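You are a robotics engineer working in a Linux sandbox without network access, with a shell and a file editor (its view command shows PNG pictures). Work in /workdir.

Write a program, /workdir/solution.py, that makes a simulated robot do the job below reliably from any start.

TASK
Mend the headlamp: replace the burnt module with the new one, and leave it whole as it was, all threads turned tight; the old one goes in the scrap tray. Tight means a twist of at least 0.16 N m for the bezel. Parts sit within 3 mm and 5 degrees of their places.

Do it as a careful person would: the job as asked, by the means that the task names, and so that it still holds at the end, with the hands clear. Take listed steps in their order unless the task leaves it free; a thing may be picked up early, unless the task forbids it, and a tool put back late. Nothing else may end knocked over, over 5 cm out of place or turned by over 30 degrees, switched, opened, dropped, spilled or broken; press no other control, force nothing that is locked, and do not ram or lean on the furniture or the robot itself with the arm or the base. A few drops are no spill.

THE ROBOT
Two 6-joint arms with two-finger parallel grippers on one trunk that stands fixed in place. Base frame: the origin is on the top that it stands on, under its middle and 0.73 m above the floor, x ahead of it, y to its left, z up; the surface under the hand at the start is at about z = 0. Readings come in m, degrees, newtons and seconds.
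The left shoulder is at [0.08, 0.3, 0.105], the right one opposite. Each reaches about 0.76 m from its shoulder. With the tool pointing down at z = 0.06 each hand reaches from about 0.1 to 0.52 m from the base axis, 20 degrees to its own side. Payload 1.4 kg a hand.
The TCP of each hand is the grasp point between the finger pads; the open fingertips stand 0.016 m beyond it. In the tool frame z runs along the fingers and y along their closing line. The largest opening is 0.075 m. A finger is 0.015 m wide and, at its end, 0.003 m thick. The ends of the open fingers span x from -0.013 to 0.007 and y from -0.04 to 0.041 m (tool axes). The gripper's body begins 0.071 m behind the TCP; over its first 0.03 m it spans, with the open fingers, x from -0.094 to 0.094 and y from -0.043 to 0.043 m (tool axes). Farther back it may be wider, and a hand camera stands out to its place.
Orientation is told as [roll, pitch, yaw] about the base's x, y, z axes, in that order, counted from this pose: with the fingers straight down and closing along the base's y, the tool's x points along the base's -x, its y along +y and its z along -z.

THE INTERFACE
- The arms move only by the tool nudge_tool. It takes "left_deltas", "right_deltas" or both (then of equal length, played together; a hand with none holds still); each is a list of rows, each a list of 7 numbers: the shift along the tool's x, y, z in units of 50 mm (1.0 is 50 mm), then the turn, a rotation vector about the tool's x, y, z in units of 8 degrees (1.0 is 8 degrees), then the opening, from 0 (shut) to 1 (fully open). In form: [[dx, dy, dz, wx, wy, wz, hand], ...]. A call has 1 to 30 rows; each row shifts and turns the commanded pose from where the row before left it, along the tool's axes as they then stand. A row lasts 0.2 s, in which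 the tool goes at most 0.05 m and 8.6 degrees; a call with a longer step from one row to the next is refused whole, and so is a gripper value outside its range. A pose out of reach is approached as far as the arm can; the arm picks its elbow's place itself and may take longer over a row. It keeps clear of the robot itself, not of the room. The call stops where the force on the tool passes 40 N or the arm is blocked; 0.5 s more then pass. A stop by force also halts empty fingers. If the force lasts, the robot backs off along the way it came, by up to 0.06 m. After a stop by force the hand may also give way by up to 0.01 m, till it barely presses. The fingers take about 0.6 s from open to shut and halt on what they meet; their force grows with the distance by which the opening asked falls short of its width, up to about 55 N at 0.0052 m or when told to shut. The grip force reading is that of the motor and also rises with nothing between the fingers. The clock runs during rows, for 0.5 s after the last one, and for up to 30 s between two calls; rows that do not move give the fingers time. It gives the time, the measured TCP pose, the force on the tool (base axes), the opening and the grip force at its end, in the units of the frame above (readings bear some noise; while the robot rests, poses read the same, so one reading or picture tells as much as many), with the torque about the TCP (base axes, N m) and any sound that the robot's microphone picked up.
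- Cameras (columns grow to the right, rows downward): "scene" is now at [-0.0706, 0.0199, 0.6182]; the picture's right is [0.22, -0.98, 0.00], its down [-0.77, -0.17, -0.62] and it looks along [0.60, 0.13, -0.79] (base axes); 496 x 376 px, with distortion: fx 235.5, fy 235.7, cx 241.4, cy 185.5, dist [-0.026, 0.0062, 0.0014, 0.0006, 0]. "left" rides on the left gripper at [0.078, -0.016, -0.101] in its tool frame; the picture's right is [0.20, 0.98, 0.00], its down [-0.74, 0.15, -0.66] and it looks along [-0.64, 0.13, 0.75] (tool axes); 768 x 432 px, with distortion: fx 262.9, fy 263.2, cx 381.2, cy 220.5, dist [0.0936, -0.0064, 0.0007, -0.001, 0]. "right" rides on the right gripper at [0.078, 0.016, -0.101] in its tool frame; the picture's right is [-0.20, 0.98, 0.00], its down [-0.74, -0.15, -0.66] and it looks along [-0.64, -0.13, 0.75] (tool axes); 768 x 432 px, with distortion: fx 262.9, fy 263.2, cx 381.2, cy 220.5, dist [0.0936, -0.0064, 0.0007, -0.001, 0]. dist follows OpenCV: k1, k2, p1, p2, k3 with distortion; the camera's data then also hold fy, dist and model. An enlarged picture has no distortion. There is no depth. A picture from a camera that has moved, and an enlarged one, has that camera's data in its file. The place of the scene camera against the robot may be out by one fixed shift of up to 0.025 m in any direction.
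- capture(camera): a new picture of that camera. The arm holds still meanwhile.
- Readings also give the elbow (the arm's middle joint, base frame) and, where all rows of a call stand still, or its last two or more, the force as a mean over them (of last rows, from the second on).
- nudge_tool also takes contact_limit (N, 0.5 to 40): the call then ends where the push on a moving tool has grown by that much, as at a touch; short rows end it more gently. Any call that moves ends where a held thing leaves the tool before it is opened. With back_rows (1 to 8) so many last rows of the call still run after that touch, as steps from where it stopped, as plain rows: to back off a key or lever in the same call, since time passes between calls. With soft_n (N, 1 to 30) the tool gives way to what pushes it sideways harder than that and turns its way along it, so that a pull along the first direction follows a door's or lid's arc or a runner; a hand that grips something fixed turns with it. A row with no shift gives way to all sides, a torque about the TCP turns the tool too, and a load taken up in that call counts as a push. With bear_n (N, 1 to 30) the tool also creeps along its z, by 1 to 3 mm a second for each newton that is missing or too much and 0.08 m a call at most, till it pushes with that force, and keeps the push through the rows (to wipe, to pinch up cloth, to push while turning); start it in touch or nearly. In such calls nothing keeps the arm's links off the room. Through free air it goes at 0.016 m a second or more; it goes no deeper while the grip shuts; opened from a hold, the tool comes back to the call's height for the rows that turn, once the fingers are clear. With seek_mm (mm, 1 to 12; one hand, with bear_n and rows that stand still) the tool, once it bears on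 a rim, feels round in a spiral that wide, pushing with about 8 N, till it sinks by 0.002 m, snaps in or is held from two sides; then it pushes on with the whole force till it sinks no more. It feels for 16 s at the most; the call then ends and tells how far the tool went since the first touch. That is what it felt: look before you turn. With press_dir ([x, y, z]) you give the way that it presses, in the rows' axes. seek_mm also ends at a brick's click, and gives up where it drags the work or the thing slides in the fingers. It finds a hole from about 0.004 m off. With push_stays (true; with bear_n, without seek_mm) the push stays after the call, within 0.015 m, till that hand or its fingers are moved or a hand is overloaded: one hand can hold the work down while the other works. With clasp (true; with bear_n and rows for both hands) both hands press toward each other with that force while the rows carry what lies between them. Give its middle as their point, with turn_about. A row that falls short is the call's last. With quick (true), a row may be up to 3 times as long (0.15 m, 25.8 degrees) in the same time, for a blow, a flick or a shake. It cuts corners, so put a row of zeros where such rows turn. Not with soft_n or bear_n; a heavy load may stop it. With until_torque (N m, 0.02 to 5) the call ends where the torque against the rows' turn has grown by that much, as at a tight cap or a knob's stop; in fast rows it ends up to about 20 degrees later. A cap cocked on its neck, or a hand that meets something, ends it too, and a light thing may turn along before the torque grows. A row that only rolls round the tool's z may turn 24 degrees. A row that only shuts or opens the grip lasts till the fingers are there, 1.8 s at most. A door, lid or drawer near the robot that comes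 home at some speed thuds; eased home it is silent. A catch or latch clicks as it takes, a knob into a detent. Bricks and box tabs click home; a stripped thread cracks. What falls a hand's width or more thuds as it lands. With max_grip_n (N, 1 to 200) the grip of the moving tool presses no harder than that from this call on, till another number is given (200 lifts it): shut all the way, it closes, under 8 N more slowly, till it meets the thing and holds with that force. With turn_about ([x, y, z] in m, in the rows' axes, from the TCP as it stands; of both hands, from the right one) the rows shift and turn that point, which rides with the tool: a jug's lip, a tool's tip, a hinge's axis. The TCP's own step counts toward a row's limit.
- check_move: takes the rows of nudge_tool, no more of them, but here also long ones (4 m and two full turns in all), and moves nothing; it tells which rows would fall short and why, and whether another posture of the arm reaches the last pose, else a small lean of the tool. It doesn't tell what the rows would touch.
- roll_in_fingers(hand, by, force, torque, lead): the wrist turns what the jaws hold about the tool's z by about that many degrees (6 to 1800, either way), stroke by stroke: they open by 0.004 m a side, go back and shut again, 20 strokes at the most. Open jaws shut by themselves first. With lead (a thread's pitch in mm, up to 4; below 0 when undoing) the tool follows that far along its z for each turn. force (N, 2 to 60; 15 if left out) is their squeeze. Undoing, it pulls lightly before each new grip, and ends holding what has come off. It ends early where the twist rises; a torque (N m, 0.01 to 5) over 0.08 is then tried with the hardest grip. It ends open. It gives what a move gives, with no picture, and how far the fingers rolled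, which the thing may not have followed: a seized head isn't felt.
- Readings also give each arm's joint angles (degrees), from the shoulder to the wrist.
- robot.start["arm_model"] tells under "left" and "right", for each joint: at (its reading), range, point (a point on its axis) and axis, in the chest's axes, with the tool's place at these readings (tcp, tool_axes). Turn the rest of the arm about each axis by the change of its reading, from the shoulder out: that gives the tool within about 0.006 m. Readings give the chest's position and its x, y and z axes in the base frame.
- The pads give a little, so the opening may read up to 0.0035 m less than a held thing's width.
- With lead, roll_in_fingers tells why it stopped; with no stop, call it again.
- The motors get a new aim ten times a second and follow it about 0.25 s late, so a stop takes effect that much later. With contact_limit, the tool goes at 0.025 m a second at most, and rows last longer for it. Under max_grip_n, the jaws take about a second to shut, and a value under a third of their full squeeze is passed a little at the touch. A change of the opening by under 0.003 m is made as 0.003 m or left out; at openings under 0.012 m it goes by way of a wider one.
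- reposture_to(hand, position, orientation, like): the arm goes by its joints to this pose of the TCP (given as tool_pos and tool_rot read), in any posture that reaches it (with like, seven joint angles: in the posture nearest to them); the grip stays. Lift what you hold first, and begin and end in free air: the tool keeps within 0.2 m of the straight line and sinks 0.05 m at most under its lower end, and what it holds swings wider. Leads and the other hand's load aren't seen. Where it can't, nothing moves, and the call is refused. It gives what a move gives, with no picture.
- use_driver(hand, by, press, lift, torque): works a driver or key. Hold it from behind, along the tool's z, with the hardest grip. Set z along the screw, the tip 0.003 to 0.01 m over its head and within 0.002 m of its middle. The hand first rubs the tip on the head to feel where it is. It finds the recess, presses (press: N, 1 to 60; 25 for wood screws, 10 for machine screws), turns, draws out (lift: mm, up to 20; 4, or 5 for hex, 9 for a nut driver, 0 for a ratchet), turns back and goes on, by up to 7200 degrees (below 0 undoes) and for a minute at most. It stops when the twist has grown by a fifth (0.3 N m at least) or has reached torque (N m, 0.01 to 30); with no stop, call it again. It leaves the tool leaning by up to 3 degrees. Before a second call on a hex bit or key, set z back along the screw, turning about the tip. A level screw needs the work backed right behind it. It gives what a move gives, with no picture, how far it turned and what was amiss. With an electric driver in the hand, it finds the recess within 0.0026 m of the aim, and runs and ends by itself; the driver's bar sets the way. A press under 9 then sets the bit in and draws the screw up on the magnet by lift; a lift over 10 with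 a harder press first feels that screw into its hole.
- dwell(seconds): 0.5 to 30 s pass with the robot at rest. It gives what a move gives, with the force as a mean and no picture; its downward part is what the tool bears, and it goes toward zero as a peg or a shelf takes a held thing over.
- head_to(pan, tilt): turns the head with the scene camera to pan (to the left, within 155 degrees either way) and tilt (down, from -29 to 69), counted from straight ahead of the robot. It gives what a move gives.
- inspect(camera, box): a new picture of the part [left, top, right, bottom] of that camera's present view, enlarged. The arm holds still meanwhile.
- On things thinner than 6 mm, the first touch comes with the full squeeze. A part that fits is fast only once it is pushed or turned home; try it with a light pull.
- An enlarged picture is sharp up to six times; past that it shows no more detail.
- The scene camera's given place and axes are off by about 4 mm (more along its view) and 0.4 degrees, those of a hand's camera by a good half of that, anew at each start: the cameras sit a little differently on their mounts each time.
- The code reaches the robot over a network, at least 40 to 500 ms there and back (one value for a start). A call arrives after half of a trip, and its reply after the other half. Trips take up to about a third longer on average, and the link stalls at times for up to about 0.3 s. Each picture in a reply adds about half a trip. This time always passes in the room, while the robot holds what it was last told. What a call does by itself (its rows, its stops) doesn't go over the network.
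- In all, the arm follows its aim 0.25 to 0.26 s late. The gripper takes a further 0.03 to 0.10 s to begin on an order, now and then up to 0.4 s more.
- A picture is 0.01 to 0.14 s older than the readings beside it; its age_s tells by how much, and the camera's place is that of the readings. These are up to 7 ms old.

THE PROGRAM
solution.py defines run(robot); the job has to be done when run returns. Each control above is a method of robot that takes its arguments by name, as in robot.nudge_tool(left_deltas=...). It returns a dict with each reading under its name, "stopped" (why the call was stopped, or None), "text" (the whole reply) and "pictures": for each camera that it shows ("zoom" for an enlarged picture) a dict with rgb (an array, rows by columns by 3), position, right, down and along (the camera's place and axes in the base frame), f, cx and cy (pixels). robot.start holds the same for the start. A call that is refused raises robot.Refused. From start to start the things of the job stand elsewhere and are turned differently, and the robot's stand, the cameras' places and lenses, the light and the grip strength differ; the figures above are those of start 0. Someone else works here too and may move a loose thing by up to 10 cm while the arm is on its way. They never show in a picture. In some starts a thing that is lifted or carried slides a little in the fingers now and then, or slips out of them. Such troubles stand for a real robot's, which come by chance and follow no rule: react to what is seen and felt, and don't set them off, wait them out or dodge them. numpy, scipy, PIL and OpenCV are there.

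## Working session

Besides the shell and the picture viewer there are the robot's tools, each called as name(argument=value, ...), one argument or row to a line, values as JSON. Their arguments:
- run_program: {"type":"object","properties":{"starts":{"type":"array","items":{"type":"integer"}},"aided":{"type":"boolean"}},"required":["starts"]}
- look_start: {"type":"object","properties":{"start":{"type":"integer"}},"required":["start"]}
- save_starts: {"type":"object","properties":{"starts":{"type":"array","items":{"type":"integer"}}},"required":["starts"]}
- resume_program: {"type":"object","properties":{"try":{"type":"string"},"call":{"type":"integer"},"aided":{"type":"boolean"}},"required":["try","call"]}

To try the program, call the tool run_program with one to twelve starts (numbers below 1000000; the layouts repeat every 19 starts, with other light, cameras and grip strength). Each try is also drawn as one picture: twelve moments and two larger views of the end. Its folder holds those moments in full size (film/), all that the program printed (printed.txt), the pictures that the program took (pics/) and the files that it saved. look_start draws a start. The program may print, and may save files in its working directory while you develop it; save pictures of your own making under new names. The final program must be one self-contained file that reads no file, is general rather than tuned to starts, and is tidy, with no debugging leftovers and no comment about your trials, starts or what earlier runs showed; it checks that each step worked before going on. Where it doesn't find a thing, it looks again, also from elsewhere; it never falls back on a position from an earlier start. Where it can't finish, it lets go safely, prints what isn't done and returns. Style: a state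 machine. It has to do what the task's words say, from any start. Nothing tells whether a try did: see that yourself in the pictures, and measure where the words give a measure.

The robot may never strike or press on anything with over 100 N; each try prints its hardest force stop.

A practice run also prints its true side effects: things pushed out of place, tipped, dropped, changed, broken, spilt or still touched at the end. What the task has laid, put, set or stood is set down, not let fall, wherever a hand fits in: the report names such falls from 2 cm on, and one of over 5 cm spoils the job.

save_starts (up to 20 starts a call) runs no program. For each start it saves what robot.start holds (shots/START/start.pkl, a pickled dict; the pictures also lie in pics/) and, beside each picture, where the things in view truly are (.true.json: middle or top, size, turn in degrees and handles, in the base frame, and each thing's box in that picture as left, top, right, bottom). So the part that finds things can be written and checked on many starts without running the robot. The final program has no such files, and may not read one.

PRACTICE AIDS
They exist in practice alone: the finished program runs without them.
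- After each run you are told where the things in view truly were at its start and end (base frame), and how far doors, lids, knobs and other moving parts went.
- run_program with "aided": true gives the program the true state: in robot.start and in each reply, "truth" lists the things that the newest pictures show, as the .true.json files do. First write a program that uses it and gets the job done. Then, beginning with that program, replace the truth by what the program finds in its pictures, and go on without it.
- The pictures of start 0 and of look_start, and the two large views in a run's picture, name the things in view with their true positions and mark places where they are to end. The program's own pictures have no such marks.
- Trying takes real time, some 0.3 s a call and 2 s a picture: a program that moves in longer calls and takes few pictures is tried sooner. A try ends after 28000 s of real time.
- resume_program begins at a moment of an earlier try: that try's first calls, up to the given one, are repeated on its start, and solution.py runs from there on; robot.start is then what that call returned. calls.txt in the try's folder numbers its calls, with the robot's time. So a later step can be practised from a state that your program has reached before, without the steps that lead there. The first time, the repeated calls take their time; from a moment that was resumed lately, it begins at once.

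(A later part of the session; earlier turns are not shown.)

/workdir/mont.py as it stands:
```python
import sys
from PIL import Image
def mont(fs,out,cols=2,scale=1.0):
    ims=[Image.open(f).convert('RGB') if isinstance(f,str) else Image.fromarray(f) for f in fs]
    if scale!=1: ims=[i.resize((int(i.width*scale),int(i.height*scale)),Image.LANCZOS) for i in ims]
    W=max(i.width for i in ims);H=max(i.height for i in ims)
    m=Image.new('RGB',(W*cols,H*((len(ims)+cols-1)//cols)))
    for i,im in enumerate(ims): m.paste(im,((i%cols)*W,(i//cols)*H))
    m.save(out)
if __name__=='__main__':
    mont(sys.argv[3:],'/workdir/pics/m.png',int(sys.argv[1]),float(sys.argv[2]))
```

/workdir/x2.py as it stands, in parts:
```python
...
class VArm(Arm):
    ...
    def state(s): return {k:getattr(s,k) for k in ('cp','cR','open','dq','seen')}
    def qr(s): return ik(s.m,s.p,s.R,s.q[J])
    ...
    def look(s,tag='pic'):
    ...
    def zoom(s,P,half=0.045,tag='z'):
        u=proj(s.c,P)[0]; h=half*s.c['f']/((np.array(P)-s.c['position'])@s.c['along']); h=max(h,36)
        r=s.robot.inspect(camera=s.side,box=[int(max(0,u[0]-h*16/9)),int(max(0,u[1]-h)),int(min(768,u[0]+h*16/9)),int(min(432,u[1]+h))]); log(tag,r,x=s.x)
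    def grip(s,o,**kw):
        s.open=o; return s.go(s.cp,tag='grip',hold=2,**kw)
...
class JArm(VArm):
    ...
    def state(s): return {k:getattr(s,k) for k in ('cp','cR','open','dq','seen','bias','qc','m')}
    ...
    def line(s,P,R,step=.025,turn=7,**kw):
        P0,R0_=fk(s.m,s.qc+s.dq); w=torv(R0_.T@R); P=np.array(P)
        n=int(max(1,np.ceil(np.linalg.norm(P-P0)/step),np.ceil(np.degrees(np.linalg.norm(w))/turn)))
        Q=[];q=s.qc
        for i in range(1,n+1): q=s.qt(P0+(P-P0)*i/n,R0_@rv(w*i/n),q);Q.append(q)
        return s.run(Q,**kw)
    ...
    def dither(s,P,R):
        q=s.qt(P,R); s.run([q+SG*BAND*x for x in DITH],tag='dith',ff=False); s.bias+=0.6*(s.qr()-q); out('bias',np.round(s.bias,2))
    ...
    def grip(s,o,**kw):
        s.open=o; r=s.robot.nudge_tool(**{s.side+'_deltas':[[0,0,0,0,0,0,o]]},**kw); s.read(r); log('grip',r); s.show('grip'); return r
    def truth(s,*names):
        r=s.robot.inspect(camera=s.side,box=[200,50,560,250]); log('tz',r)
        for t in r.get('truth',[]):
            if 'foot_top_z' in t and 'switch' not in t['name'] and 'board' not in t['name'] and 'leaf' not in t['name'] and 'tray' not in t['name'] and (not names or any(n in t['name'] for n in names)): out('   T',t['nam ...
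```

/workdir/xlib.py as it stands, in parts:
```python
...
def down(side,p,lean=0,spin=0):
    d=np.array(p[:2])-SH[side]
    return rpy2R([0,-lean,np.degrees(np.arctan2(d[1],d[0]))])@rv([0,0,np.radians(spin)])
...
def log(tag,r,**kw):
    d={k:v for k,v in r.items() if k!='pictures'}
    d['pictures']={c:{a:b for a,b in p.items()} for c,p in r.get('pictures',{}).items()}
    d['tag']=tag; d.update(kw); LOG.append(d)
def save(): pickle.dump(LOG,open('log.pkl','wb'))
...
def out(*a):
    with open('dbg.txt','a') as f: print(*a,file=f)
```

View /workdir/pics/m.png

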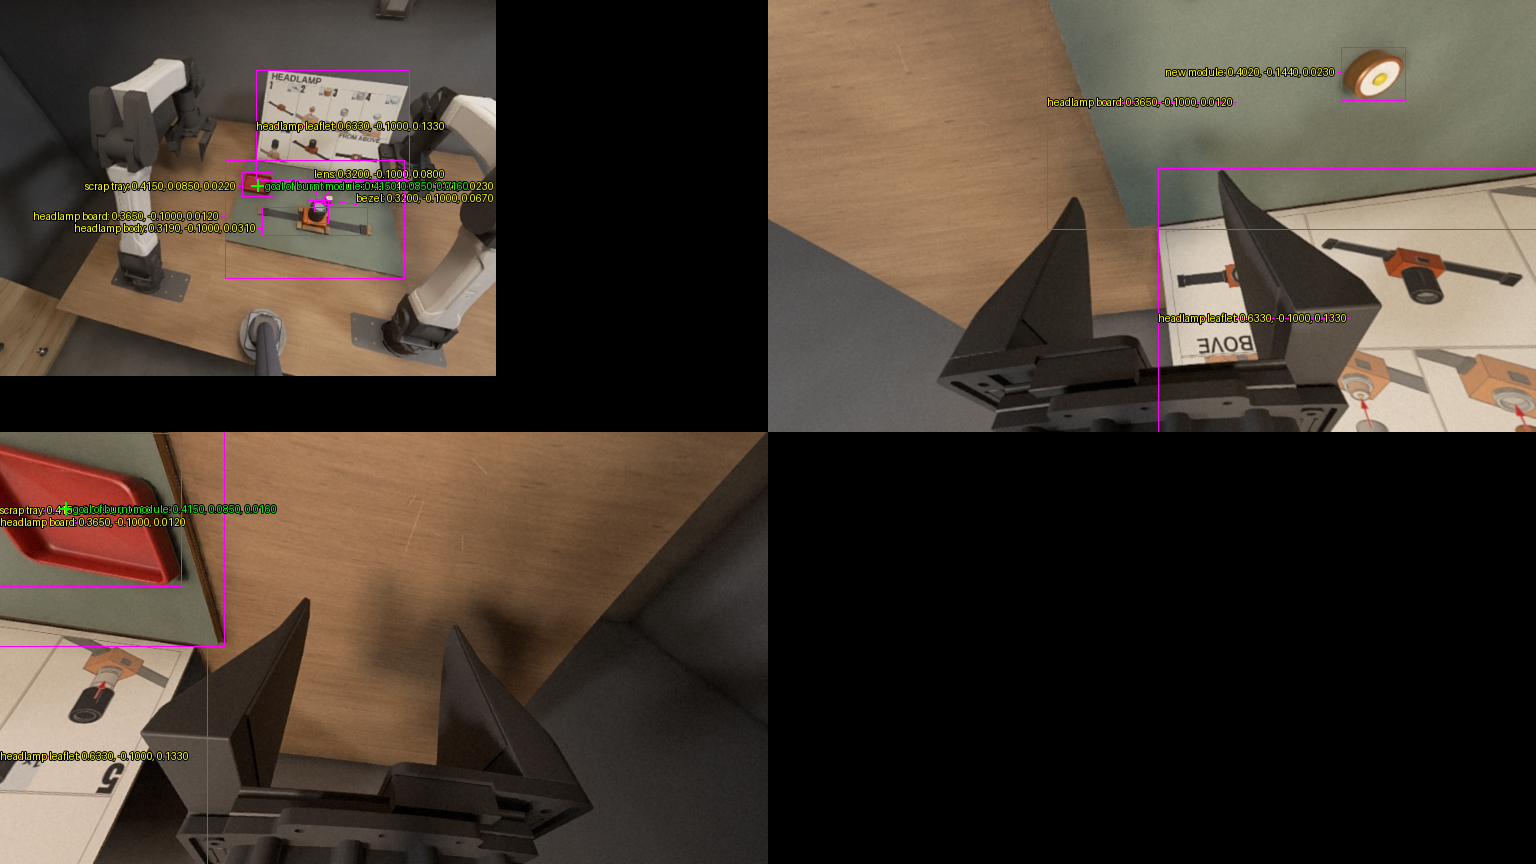

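```bash
cd /workdir && ls runs/011_start6 runs/009_start6; cat runs/011_start6/calls.txt | cut -c1-150 | tail -60; cat runs/011_start6/dbg.txt | cut -c1-220; cat runs/011_start6/*.py 2>/dev/null
```

```text
runs/009_start6:
calls.txt
dbg.txt
film
film.png
log.pkl
pics
printed.txt
solution.py
state.pkl

runs/011_start6:
calls.txt
dbg.txt
film
film.png
log.pkl
pics
printed.txt
solution.py
state.pkl
87 166.5 s nudge_tool
88 166.6 s inspect
89 166.7 s inspect
90 168.6 s nudge_tool
91 169.8 s nudge_tool
92 171.8 s nudge_tool
93 171.9 s inspect
94 173.5 s nudge_tool
95 174.9 s nudge_tool
96 175.0 s inspect
97 175.2 s inspect
98 178.1 s nudge_tool
99 178.1 s capture
100 178.3 s inspect
101 179.4 s nudge_tool
102 180.8 s nudge_tool
103 180.9 s capture
104 181.0 s inspect
105 181.2 s inspect
106 182.6 s nudge_tool
107 183.8 s nudge_tool
108 185.5 s nudge_tool
109 188.2 s nudge_tool
110 191.8 s nudge_tool
111 194.3 s nudge_tool
112 195.7 s nudge_tool
113 196.9 s nudge_tool
114 199.2 s nudge_tool
115 199.2 s inspect
116 199.4 s capture
117 199.5 s inspect
118 200.6 s nudge_tool
119 201.8 s nudge_tool
120 202.8 s nudge_tool
121 202.8 s inspect
122 203.0 s capture
123 203.1 s inspect
124 204.6 s nudge_tool
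125 204.7 s capture
126 205.5 s nudge_tool
127 208.3 s nudge_tool
128 208.4 s capture
129 208.6 s inspect
130 210.1 s nudge_tool
131 213.5 s nudge_tool
132 213.6 s inspect
133 213.7 s capture
134 213.9 s inspect
135 215.3 s nudge_tool
136 215.4 s inspect
137 215.6 s capture
138 215.7 s inspect
139 216.9 s nudge_tool
140 218.0 s nudge_tool
141 218.0 s capture
142 218.2 s inspect
143 218.3 s inspect
144 219.8 s nudge_tool
145 219.9 s capture
146 220.0 s inspect
run t=182.6 stop=None true=[270.4 -98.9 123.6] [ 0.1 -0.1 43.9] q=[43.3 13.  90.5 75.6 87.8  0.6] F=[-2.4 -2.6 -1.8] T=[ 0.02 -0.05 -0.03] w=0.075 g=0.1
run t=183.8 stop=None true=[321.6 -48.6 124.7] [ 0.1 -0.4 43.9] q=[43.5 30.2 66.3 82.4 87.9  0.8] F=[-2.4 -3.4 -1.4] T=[-0.01 -0.03  0.02] w=0.075 g=0.0
run t=185.5 stop=None true=[320.8 -50.6  74.5] [-0.   0.5 43.7] q=[43.4 30.2 77.9 71.7 87.9  0.9] F=[1.  0.  0.8] T=[ 0.01 -0.01 -0.01] w=0.075 g=0.0
dith t=188.2 stop=None true=[321.1 -49.3  77. ] [ 0.1  0.1 43.8] q=[43.4 30.1 77.4 72.  87.8  0.8] F=[1.6 1.9 0.6] T=[-0.01  0.01  0.01] w=0.075 g=0.0
bias [ 0.4   0.27 -0.39  0.46  0.15 -0.1 ]
grip t=191.8 stop=None true=[320.8 -49.5  76.3] [ 0.1  0.2 43.8] q=[43.5 30.  77.6 71.8 87.8  0.8] F=[1.  1.4 0. ] T=[-0.02  0.01 -0.02] w=0.0338 g=15.4
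run t=194.3 stop=None true=[321.4 -49.8 112.2] [ 0.1 -0.  43.9] q=[43.4 30.  69.5 79.8 87.9  0.7] F=[-1.7 -1.  -1.8] T=[ 0.04 -0.05 -0.02] w=0.0337 g=14.6
run t=195.7 stop=None true=[241.7 -50.5 114.4] [ 0.1 -0.2 54. ] q=[53.6 16.9 87.6 74.6 87.8  0.8] F=[3.  3.4 1.1] T=[-0.03  0.02  0.02] w=0.0337 g=15.6
run t=196.9 stop=None true=[240.  -50.3  56.1] [ 0.1 -0.3 54. ] q=[53.8 18.2 99.2 61.6 87.8  1. ] F=[1.3 0.9 1.5] T=[-0.05  0.05  0.05] w=0.0337 g=15.6
run t=199.2 stop=None true=[239.8 -50.9  33.6] [ 0.1 -0.2 54. ] q=[ 53.8  19.5 102.8  56.8  87.8   1. ] F=[-1.1 -1.4  1.1] T=[-0.03  0.03 -0.01] w=0.0337 g=15.2
   T reflector [0.24, -0.054, 0.024] [0.035, 0.035, 0.023] -79.0 0 [0.012, 0.035]
   T lens [0.24, -0.054, 0.037] [0.035, 0.035, 0.016] -79.0 0 [0.029, 0.045]
look [240.2 -51.9  32.3] [ 0.02  0.02 53.99] jump [ 0.4 -0.9 -1.3] dq [ 0.23  0.82 -0.84  0.98  2.16 -0.96] 0.2 [ 0 57 16  0]
grip t=200.6 stop=None true=[240.4 -52.2  32.1] [ 0.   0.  53.9] q=[ 53.7  19.5 102.8  56.8  87.8   1. ] F=[-0.2  0.5  0.6] T=[0.01 0.   0.  ] w=0.0527 g=0.2
run t=201.8 stop=None true=[241.8 -51.  100.6] [ 0.  -0.5 54.1] q=[53.6 16.6 90.8 71.3 87.8  0.7] F=[ 1.   0.9 -1.3] T=[ 0.02 -0.01 -0.01] w=0.0527 g=0.1
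grip t=202.8 stop=None true=[242.3 -50.3 101.8] [ 0.  -0.6 54.1] q=[53.7 16.6 90.5 71.4 87.8  0.8] F=[-0.5 -1.3 -1. ] T=[ 0.05 -0.01  0.02] w=0.0746 g=0.1
   T reflector [0.24, -0.054, 0.024] [0.035, 0.035, 0.023] -79.0 0 [0.012, 0.035]
   T lens [0.24, -0.054, 0.037] [0.035, 0.035, 0.016] -79.0 0 [0.029, 0.045]
look [242.4 -50.3 101.9] [-0.03 -0.61 54.1 ] jump [0.1 0.  0. ] dq [ 0.24  0.8  -0.83  0.96  2.2  -0.96] 0.23 [ 0 54 12  0]
run t=204.6 stop=None true=[322.  -50.1 101.1] [-0.  -0.4 44. ] q=[43.5 29.3 72.6 76.8 87.8  0.6] F=[-4.  -3.4 -2.3] T=[ 0.03 -0.02 -0.01] w=0.0746 g=0.0
look [320.8 -48.6 103.2] [ 0.03 -0.79 44.21] jump [-1.2  1.5  2.2] dq [ 0.51  0.44 -0.86  0.95  2.15 -0.91] 0.23 [10 23 30  0]
run t=205.5 stop=None true=[321.8 -49.4  79.1] [-0.1 -0.3 44. ] q=[43.5 29.7 77.4 71.9 88.   0.7] F=[0.4 0.5 1.6] T=[ 0.01  0.05 -0.02] w=0.0746 g=0.0
dith t=208.3 stop=None true=[320.8 -49.1  78.1] [-0.  -0.1 44. ] q=[43.6 29.8 77.5 71.9 87.9  0.7] F=[2.8 1.5 1.7] T=[-0.03  0.03 -0.02] w=0.0746 g=0.1
bias [ 0.42  0.37 -0.44  0.33  0.16 -0.19]
look [320.  -49.6  77.9] [ 0.06 -0.15 44.09] jump [-0.8 -0.5 -0.2] dq [ 0.36  0.35 -0.48  0.81  2.03 -0.93] 0.24 [ 7 27 24  0]
run t=210.1 stop=None true=[319.4 -50.8  66.6] [-0.   0.3 43.9] q=[43.5 29.9 80.1 69.6 87.9  0.8] F=[1.7 2.1 0.6] T=[-0.03  0.01  0.01] w=0.0746 g=0.0
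grip t=213.5 stop=None true=[319.1 -51.7  65.8] [-0.1  0.5 43.8] q=[43.5 29.9 80.3 69.5 88.   0.9] F=[ 0.1 -0.9  0.1] T=[0.03 0.03 0.  ] w=0.0362 g=15.3
   T burnt module [0.32, -0.05, 0.054] [0.024, 0.024, 0.021] -89.0 0 [0.043, 0.064]
look [318.2 -51.6  65.8] [-0.08  0.5  44.01] jump [-0.8  0.1 -0. ] dq [ 0.45  0.5  -0.74  0.96  2.08 -0.96] 0.21 [ 0 22 30  0]
run t=215.3 stop=None true=[319.5 -51.2  77.9] [-0.1  0.4 43.9] q=[43.5 29.8 77.7 72.2 88.   0.8] F=[-0.5  0.  -3.3] T=[ 0.03 -0.02  0.02] w=0.036 g=14.7
   T burnt module [0.321, -0.049, 0.065] [0.024, 0.024, 0.021] -90.0 2 [0.054, 0.076]
look [319.3 -51.   77.8] [-0.14  0.35 44.04] jump [-0.2  0.2 -0.1] dq [ 0.42  0.58 -0.86  0.96  2.14 -0.92] 0.24 [ 1 25 30  0]
run t=216.9 stop=None true=[320.9 -49.6  91.4] [-0.1  0.1 44. ] q=[43.5 29.8 74.6 75.  88.   0.8] F=[-1.4 -1.7 -2.8] T=[ 0.03 -0.05  0.  ] w=0.036 g=14.6
run t=218.0 stop=None true=[345.5 -25.2  87.6] [-0.1 -0.3 43.9] q=[43.6 38.7 61.  79.2 88.   0.9] F=[-1.9 -3.9 -3.2] T=[ 0.02 -0.04  0.05] w=0.036 g=14.6
look [346.7 -24.6  87.7] [-0.06 -0.49 44.01] jump [1.2 0.6 0.1] dq [ 0.28  0.8  -1.29  1.04  2.04 -1.03] 0.24 [ 0  8 26  0]
   T new module [0.434, -0.12, 0.023] [0.024, 0.024, 0.021] -35.0 0 [0.012, 0.033]
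   T lens [0.24, -0.054, 0.037] [0.035, 0.035, 0.016] -79.0 0 [0.029, 0.045]
   T bezel [0.25, -0.169, 0.036] [0.047, 0.047, 0.048] 95.0 0 [0.012, 0.061]
   T burnt module [0.349, -0.022, 0.076] [0.024, 0.024, 0.021] -90.0 2 [0.065, 0.087]
   T headlamp body [0.347, -0.022, 0.053] [0.304, 0.054, 0.038] -90.0 2 [0.032, 0.075]
   T scrap tray [0.415, 0.135, 0.022] [0.09, 0.07, 0.02] -90.0 0 [0.012, 0.032]
run t=219.8 stop=None true=[286.7 -85.5  82.9] [-0.  -0.  43.8] q=[43.1 18.4 92.8 68.1 88.   0.5] F=[ 2.6  3.1 -0.5] T=[-0.01  0.06 -0.05] w=0.036 g=14.3
look [285.1 -85.   82.6] [-0.03  0.17 44.03] jump [-1.6  0.5 -0.3] dq [ 0.62  0.61 -0.81  1.09  2.12 -0.81] 0.22 [ 6 47 33  8]
import sys,os
sys.path.insert(0,'/workdir')
from x2 import *
def run(robot):
    L=np.array([.32,-.05,0]); side='right'
    a=JArm(robot,side,[.365,-.05,.012],pickle.load(open('/workdir/runs/009_start6/state.pkl','rb')))
    DQ=np.array([.35,.6,-.9,1.0,2.1,-.9]); a.dq=DQ
    R=down(side,L,0,0)
    a.line(L+[-.05,-.05,.125],R); a.line(L+[0,0,.125],R)
    G=L+[0,0,.079]
    a.line(G,R,step=.01); a.dither(G,R)
    a.grip(0,max_grip_n=15)
    a.line(G+[0,0,.035],R,step=.004)
    B=np.array([.24,-.05,0]); R2=down(side,B,0,0)
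    a.line(B+[0,0,.114],R2); a.line(B+[0,0,.055],R2)
    a.line(B+[0,0,.033],R2,step=.003); a.truth('refl','lens')
    a.look(); a.zoom(B+[0,0,.03],.03)
    a.grip(.7); a.line(B+[0,0,.10],R2); a.grip(1); a.truth('refl','lens')
    a.look(); a.zoom(B+[0,0,.03],.03)
    a.line(L+[0,0,.10],R); a.look(); a.dq=DQ
    G=L+[0,0,.069]; a.line(G+[0,0,.01],R); a.dither(G+[0,0,.01],R); a.look(); a.dq=DQ; a.zoom(L+[0,0,.055],.02)
    a.line(G,R,step=.003)
    a.grip(0,max_grip_n=15); a.truth('burnt'); a.look(); a.dq=DQ; a.zoom(L+[0,0,.055],.02)
    a.line(G+[0,0,.012],R,step=.003); a.truth('burnt'); a.look(); a.dq=DQ; a.zoom(L+[0,0,.055],.02)
    a.line(G+[0,0,.025],R,step=.005); a.line(G+[0.025,0.025,.02],R); a.look(); a.dq=DQ; a.zoom(L+[0,0,.048],.02)
    scene(robot,L+[0,0,.06],0.02)
    a.line(G+[-0.035,-0.035,.015],R); a.look(); a.dq=DQ; a.zoom(L+[0,0,.048],.02)
    pickle.dump(a.state(),open(f'state.pkl','wb'))
    save()
```

```bash
cd /workdir && cat solution.py; python3 mont.py 3 0.66 runs/011_start6/pics/*.png; ls runs/011_start6/pics/*.png
```

```text
import sys,os
sys.path.insert(0,'/workdir')
from x2 import *
def run(robot):
    T={t['name']:t for t in robot.start['truth'] if 'centre' in t}
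    L=np.array(T['bezel']['centre']); L[2]=0
    log('start',robot.start)
    for side in ('right','left'):
        a=JArm(robot,side,T['headlamp board']['centre']); home=(a.p.copy(),a.R.copy())
        sg=-1 if side=='right' else 1
        a.line(a.p+[-0.03,0,0.03],down(side,a.p,8))
        p=L+[0,sg*0.02,.14]
        for lean,sp in ((10,0),(5,45),(0,90),(5,-45),(0,-90),(20,0)):
            a.line(p,down(side,p,lean,sp)); a.dither(p,down(side,p,lean,sp)); a.pic()
            if side=='right' or sp==0:
              r=robot.inspect(camera=side,box=[190,0,574,216]); log('z',r,side=side)
        p=np.array([.25,sg*.2,.16]); a.line(p,down(side,p,15,0))
        for o in (1,.5,0):
            a.grip(o); a.pic('fing')
            for box in ([200,140,424,266],[344,140,568,266],[140,216,524,432],[280,216,664,432]):
                r=robot.inspect(camera=side,box=box); log('fz',r,side=side,w=a.w,p=a.p,R=a.R)
        a.grip(1)
        a.line(home[0],home[1])
    save()
runs/011_start6/pics/128_zoom.png
runs/011_start6/pics/139_zoom.png
runs/011_start6/pics/140_right.png
runs/011_start6/pics/141_zoom.png
runs/011_start6/pics/146_zoom.png
runs/011_start6/pics/147_right.png
runs/011_start6/pics/148_zoom.png
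runs/011_start6/pics/150_right.png
runs/011_start6/pics/153_right.png
runs/011_start6/pics/154_zoom.png
runs/011_start6/pics/158_zoom.png
runs/011_start6/pics/159_right.png
runs/011_start6/pics/160_zoom.png
runs/011_start6/pics/162_zoom.png
runs/011_start6/pics/163_right.png
runs/011_start6/pics/164_zoom.png
runs/011_start6/pics/167_right.png
runs/011_start6/pics/168_zoom.png
runs/011_start6/pics/169_zoom.png
runs/011_start6/pics/171_right.png
runs/011_start6/pics/172_zoom.png
```

View /workdir/pics/m.png

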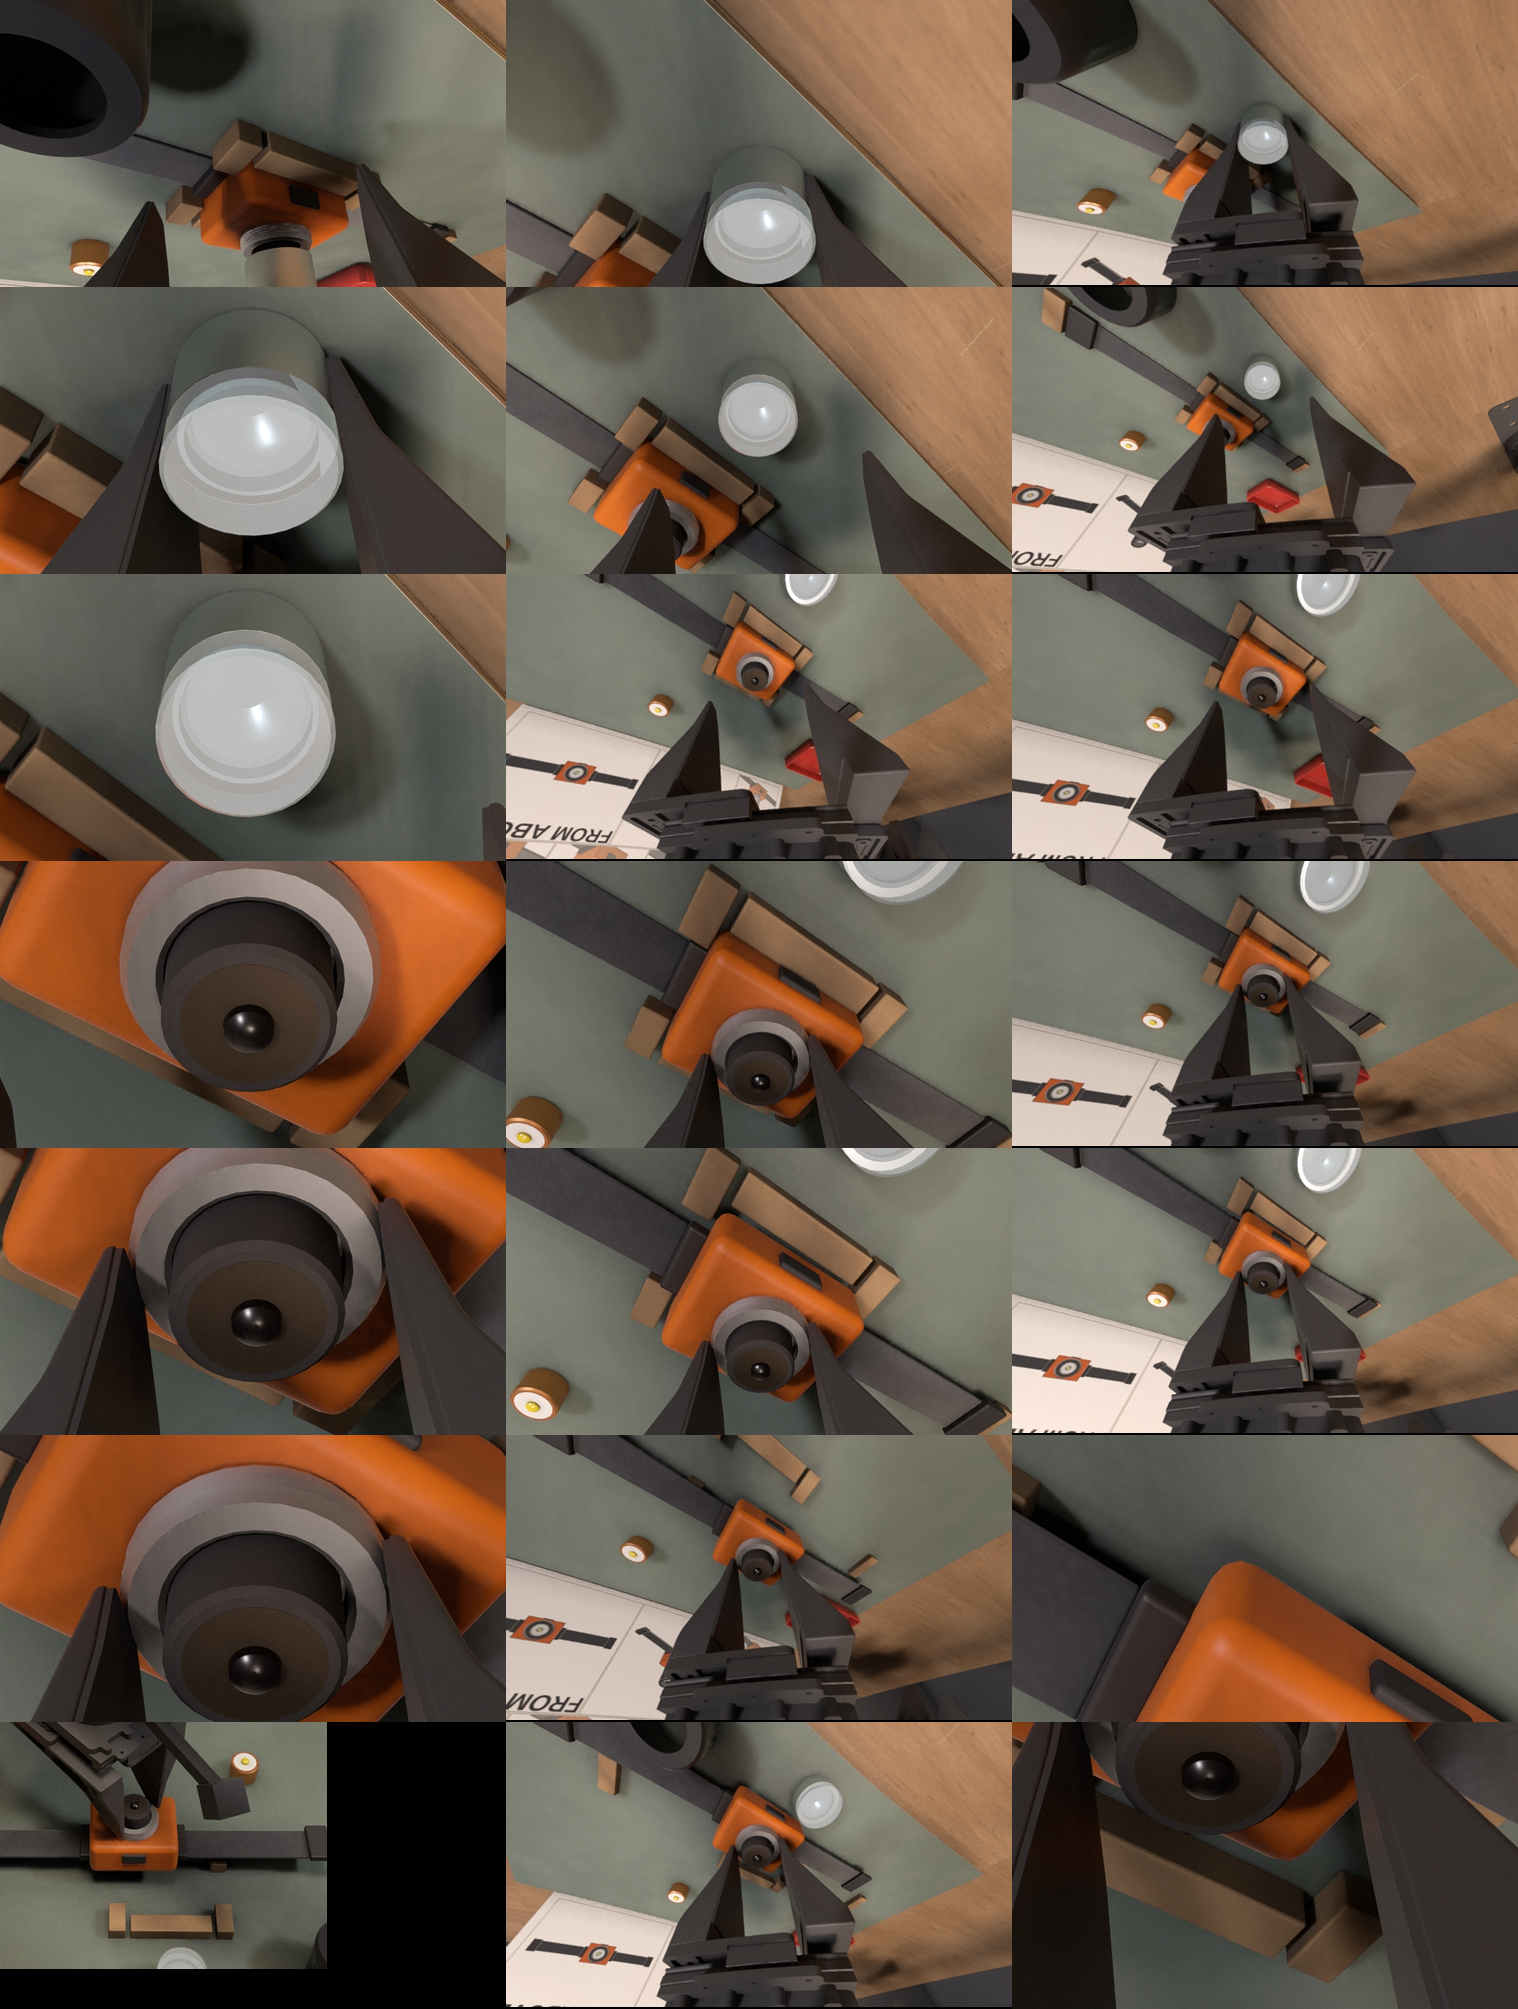

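```bash
cd /workdir && cat >> x2.py <<'EOF'
def restore(robot,side,B,run,DQ,bias,opening=1.0):
    """Arm whose command is that of the logged call at the resumed moment."""
    L=pickle.load(open(f'/workdir/runs/{run}/log.pkl','rb')); t=robot.start['clock']
    l=[l for l in L if 'cp' in l and l.get('side')==side and l['clock']<=t+0.01][-1]
    m=pickle.load(open('/workdir/runs/009_start6/state.pkl','rb'))['m']
    a=JArm(robot,side,B,dict(m=m,cp=l['cp'],cR=l['cR'],dq=np.array(DQ),bias=np.array(bias),seen=True,open=opening))
    a.qc=a.qr(); return a
EOF
cat > solution.py <<'EOF'
import sys,os
sys.path.insert(0,'/workdir')
from x2 import *
def run(robot):
    L=np.array([.32,-.05,0]); side='right'
    DQ=np.array([.35,.6,-.9,1.0,2.1,-.9])
    a=restore(robot,side,[.365,-.05,.012],'011_start6',DQ,[0.42,0.37,-0.44,0.33,0.16,-0.19])
    R=down(side,L,0,0)
    def pic(P,h=.025):
        a.look(); a.dq=DQ; a.zoom(P,h)
    G=L+[0,0,.072]; a.grip(.55)
    a.line(G,R,step=.003)
    a.grip(0,max_grip_n=15); a.truth('burnt'); pic(L+[0,0,.055])
    a.line(G+[0,0,.014],R,step=.002); a.truth('burnt','body'); pic(L+[0,0,.055])
    H=G+[0,0,.012]
    a.line(G+[0,0,.04],R,step=.005); pic(L+[0,0,.06],.03)
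    for d in ([0,0,0],[.002,0,0],[0,.002,0],[-.003,0,0],[0,-.003,0],[0,.004,0]):
        d=R@np.array(d); d[2]=0
        out('--- offset',d*1000)
        a.line(H+d+[0,0,.003],R); a.dither(H+d+[0,0,.003],R); a.truth('burnt'); pic(L+[0,0,.055])
        a.line(G+d-[0,0,.003],R,step=.002); a.truth('burnt','body')
        a.line(H+d+[0,0,.003],R,step=.003)
    save()
EOF
```

```text
(no output)
```

resume_program(
  try="011_start6",
  call=127,
  aided=true,
)

```text
start 6: the program ran to its end; ended at 272 s after 61 calls; force stops 0; side effects: lamp burnt is still touched; picture: runs/014_start6/film.png
truly, at the start (base frame, m): new module middle [0.434, -0.12, 0.023], turned -35.0 degrees; lens middle [0.32, -0.05, 0.08], turned -90.0 degrees; bezel middle [0.32, -0.05, 0.067], turned -90.0 degrees; scrap tray top [0.415, 0.135, 0.016], turned -90.0 degrees; scrap tray middle [0.415, 0.135, 0.022], turned -90.0 degrees; headlamp board middle [0.365, -0.05, 0.012], turned -90.0 degrees; headlamp body middle [0.319, -0.05, 0.031], turned -90.0 degrees; headlamp leaflet middle [0.633, -0.05, 0.133], turned -90.0 degrees
truly, at the end (base frame, m): new module middle [0.434, -0.12, 0.023], turned -35.0 degrees; reflector middle [0.24, -0.054, 0.024], turned -79.0 degrees; lens middle [0.24, -0.054, 0.037], turned -79.0 degrees; bezel middle [0.25, -0.169, 0.036], turned 95.0 degrees; burnt module middle [0.321, -0.048, 0.069], turned -89.0 degrees; scrap tray top [0.415, 0.135, 0.016], turned -90.0 degrees; headlamp body middle [0.319, -0.05, 0.031], turned -90.0 degrees; headlamp board middle [0.365, -0.05, 0.012], turned -90.0 degrees; scrap tray middle [0.415, 0.135, 0.022], turned -90.0 degrees; headlamp leaflet middle [0.633, -0.05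, 0.133], turned -90.0 degrees
```

```bash
cd /workdir && grep -v '^look\|^bias' runs/014_start6/dbg.txt | cut -c1-200; python3 mont.py 3 0.6 runs/014_start6/pics/*zoom.png
```

```text
grip t=211.1 stop=None true=[320.6 -50.3  77.8] [-0.   0.1 43.9] q=[43.4 29.7 77.7 71.9 87.9  0.7] F=[2.6 2.4 0.2] T=[-0.02  0.03 -0.03] w=0.0418 g=0.1
run t=212.2 stop=None true=[320.  -50.1  71.5] [-0.  -0.  43.8] q=[43.5 29.8 79.1 70.5 87.9  0.9] F=[1.2 1.9 0.9] T=[-0.02  0.01  0.  ] w=0.0418 g=0.0
grip t=214.1 stop=None true=[319.1 -51.1  70. ] [-0.   0.3 43.7] q=[43.5 29.7 79.6 70.3 87.9  1. ] F=[ 0.9 -0.6 -0.3] T=[0.04 0.01 0.02] w=0.023 g=11.5
   T burnt module [0.319, -0.05, 0.054] [0.024, 0.024, 0.021] -89.0 0 [0.043, 0.064]
run t=216.6 stop=None true=[320.6 -50.3  85.7] [-0.1 -0.  43.8] q=[43.5 29.6 76.2 73.5 88.   0.9] F=[-0.8 -0.1 -1.6] T=[ 0.04 -0.03  0.  ] w=0.023 g=11.2
   T burnt module [0.321, -0.048, 0.069] [0.024, 0.024, 0.021] -89.0 0 [0.058, 0.08]
   T headlamp body [0.319, -0.05, 0.031] [0.304, 0.054, 0.038] -89.0 0 [0.012, 0.05]
run t=218.9 stop=None true=[320.3 -50.7 112. ] [-0.  -0.1 43.7] q=[43.4 29.5 70.2 79.5 87.9  0.9] F=[-2.6 -2.1 -1.7] T=[ 0.07 -0.01  0.  ] w=0.023 g=11.5
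--- offset [0. 0. 0.]
run t=220.2 stop=None true=[319.6 -51.4  86.1] [-0.   0.2 43.7] q=[43.4 29.5 76.3 73.8 87.9  0.9] F=[-0.1  1.   0.3] T=[-0.01  0.03 -0.03] w=0.023 g=11.2
dith t=223.0 stop=None true=[319.8 -50.3  87.3] [ 0.1 -0.  43.7] q=[43.4 29.4 76.1 73.8 87.8  1. ] F=[ 0.   0.1 -0.2] T=[ 0.    0.03 -0.03] w=0.023 g=11.3
   T burnt module [0.32, -0.049, 0.071] [0.024, 0.024, 0.021] -89.0 0 [0.06, 0.081]
run t=225.9 stop=None true=[319.6 -50.9  69.3] [ 0.1 -0.1 43.6] q=[43.4 29.5 79.9 69.8 87.8  1. ] F=[0.3 0.5 1.1] T=[ 0.    0.01 -0.01] w=0.023 g=11.2
   T burnt module [0.32, -0.049, 0.054] [0.024, 0.024, 0.021] -89.0 0 [0.043, 0.064]
   T headlamp body [0.319, -0.05, 0.031] [0.304, 0.054, 0.038] -89.0 0 [0.012, 0.05]
run t=228.2 stop=None true=[319.7 -50.8  85.4] [ 0.1 -0.  43.6] q=[43.4 29.4 76.5 73.4 87.8  1. ] F=[-1.1 -1.2 -1. ] T=[ 0.02 -0.02  0.04] w=0.023 g=11.9
--- offset [-1.44166613 -1.38621743  0.        ]
run t=229.0 stop=None true=[319.9 -51.5  86.4] [ 0.1 -0.2 43.6] q=[43.3 29.  76.8 73.2 87.8  0.9] F=[4.8 3.6 0.6] T=[ 0.02 -0.02 -0.03] w=0.023 g=10.8
dith t=231.8 stop=None true=[318.3 -52.1  87.3] [-0.   0.1 44. ] q=[43.5 28.9 76.8 73.6 87.9  0.7] F=[ 0.9  0.2 -0.7] T=[-0.04  0.01 -0.01] w=0.023 g=11.1
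   T burnt module [0.319, -0.051, 0.071] [0.024, 0.024, 0.021] -89.0 0 [0.06, 0.081]
run t=234.8 stop=None true=[319.  -51.2  69.7] [-0.  -0.3 43.9] q=[43.5 29.  80.6 69.3 87.9  0.8] F=[0.9 1.7 2.6] T=[-0.05  0.    0.02] w=0.023 g=11.4
   T burnt module [0.319, -0.05, 0.054] [0.024, 0.024, 0.021] -89.0 1 [0.043, 0.064]
   T headlamp body [0.319, -0.05, 0.031] [0.304, 0.054, 0.038] -89.0 0 [0.012, 0.05]
run t=236.8 stop=None true=[319.1 -52.   86.4] [-0.  -0.2 43.9] q=[43.4 28.9 77.  73.2 87.9  0.7] F=[ 0.2 -0.2 -2. ] T=[ 0.01 -0.04 -0.02] w=0.023 g=11.3
--- offset [-1.38621743  1.44166613  0.        ]
run t=237.7 stop=None true=[319.3 -48.9  88.6] [-0.  -0.5 43.7] q=[43.7 29.1 76.2 73.5 87.9  1.2] F=[-4.2 -4.4 -1.6] T=[ 0.06 -0.02 -0.02] w=0.023 g=11.4
dith t=240.5 stop=None true=[319.6 -49.4  86.5] [-0.  -0.1 43.5] q=[43.6 29.5 76.1 73.6 87.9  1.3] F=[1.6 1.6 0. ] T=[ 0.   -0.04 -0.05] w=0.023 g=11.5
   T burnt module [0.32, -0.048, 0.07] [0.024, 0.024, 0.021] -90.0 0 [0.059, 0.081]
run t=243.4 stop=None true=[318.4 -49.5  69.5] [-0.1  0.1 43.7] q=[43.8 29.6 79.8 69.9 88.   1.3] F=[2.1 0.5 2.7] T=[-0.03  0.08 -0.05] w=0.023 g=10.5
   T burnt module [0.319, -0.049, 0.054] [0.024, 0.024, 0.021] -89.0 0 [0.043, 0.064]
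   T headlamp body [0.319, -0.05, 0.031] [0.304, 0.054, 0.038] -89.0 0 [0.012, 0.05]
run t=245.6 stop=None true=[318.7 -49.3  87.2] [-0.1  0.1 43.7] q=[43.8 29.5 75.9 73.9 88.   1.3] F=[-1.3 -1.6 -1.5] T=[ 0.02 -0.04 -0.03] w=0.023 g=11.2
--- offset [2.16249919 2.07932615 0.        ]
run t=246.4 stop=None true=[321.8 -48.7  89.1] [-0.1 -0.3 43.8] q=[43.5 29.7 75.1 74.1 88.1  0.9] F=[-1.8 -2.  -1.8] T=[-0.01  0.   -0.01] w=0.023 g=10.7
dith t=249.2 stop=None true=[321.5 -47.7  87.3] [-0.   0.1 44.1] q=[43.6 30.2 74.8 74.3 87.9  0.8] F=[-1.2 -2.2 -1.4] T=[0.   0.01 0.01] w=0.023 g=11.2
   T burnt module [0.323, -0.046, 0.071] [0.024, 0.024, 0.021] -89.0 0 [0.06, 0.082]
run t=252.2 stop=None true=[320.7 -49.2  74.8] [-0.  -0.1 44. ] q=[43.6 29.8 78.3 71.1 87.9  0.8] F=[0.9 0.9 4.7] T=[ 0.06  0.01 -0.03] w=0.023 g=11.3
   T burnt module [0.321, -0.048, 0.059] [0.024, 0.024, 0.021] -88.0 9 [0.046, 0.072]
   T headlamp body [0.319, -0.05, 0.031] [0.304, 0.054, 0.038] -89.0 0 [0.012, 0.05]
run t=254.2 stop=None true=[322.4 -47.8  88.4] [-0.  -0.5 44. ] q=[43.5 29.7 75.2 73.8 87.9  0.7] F=[-1.1 -0.2 -1.6] T=[ 0.01 -0.04  0.  ] w=0.023 g=11.3
--- offset [ 2.07932615 -2.16249919  0.        ]
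run t=255.0 stop=None true=[322.3 -51.1  86.6] [-0.  -0.1 44. ] q=[43.2 29.5 75.9 73.7 87.9  0.4] F=[3.4 3.5 1.4] T=[0. 0. 0.] w=0.023 g=10.8
dith t=257.9 stop=None true=[321.8 -52.1  86.7] [-0.  -0.1 44. ] q=[43.2 29.4 76.2 73.6 87.9  0.3] F=[-1.1 -1.3 -1.4] T=[ 0.   -0.03 -0.02] w=0.023 g=11.4
   T burnt module [0.322, -0.049, 0.071] [0.024, 0.024, 0.021] -88.0 9 [0.058, 0.084]
run t=261.1 stop=None true=[320.3 -53.   70.4] [ 0.2  0.1 43.9] q=[43.1 29.4 79.9 70.1 87.7  0.4] F=[1.7 1.6 3.3] T=[-0.02  0.05  0.  ] w=0.023 g=10.9
   T burnt module [0.32, -0.051, 0.055] [0.024, 0.024, 0.021] -88.0 9 [0.042, 0.068]
   T headlamp body [0.319, -0.05, 0.031] [0.304, 0.054, 0.038] -89.0 0 [0.012, 0.05]
run t=263.1 stop=None true=[321.3 -52.1  84.7] [ 0.2 -0.2 44. ] q=[43.1 29.2 76.8 73.1 87.7  0.3] F=[-1.3  0.2 -1.3] T=[ 0.02 -0.03 -0.03] w=0.023 g=11.1
--- offset [-2.77243487  2.88333226  0.        ]
run t=263.9 stop=None true=[318.7 -48.8  86.1] [ 0.3 -0.2 43.5] q=[43.6 29.3 76.4 73.4 87.6  1.4] F=[-2.4 -2.4 -1.3] T=[ 0.02 -0.04  0.01] w=0.023 g=11.8
dith t=266.7 stop=None true=[318.6 -48.5  86.2] [ 0.1 -0.1 43.6] q=[43.8 29.5 76.1 73.7 87.8  1.4] F=[2.  1.3 0.1] T=[-0.02 -0.01  0.  ] w=0.023 g=11.6
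   T burnt module [0.32, -0.047, 0.07] [0.024, 0.024, 0.021] -89.0 9 [0.057, 0.083]
run t=269.8 stop=None true=[317.9 -50.   70.8] [-0.3  0.3 43.7] q=[43.8 29.6 79.6 70.4 88.2  1.3] F=[1.  0.8 0.3] T=[-0.05  0.05  0.02] w=0.023 g=11.4
   T burnt module [0.319, -0.05, 0.055] [0.024, 0.024, 0.021] -89.0 8 [0.042, 0.068]
   T headlamp body [0.319, -0.05, 0.031] [0.304, 0.054, 0.038] -90.0 0 [0.012, 0.05]
run t=272.2 stop=None true=[318.4 -49.5  85.3] [-0.3  0.1 43.7] q=[43.8 29.4 76.5 73.5 88.2  1.4] F=[-0.4  0.  -1.1] T=[ 0.   -0.02  0.01] w=0.023 g=11.1
```

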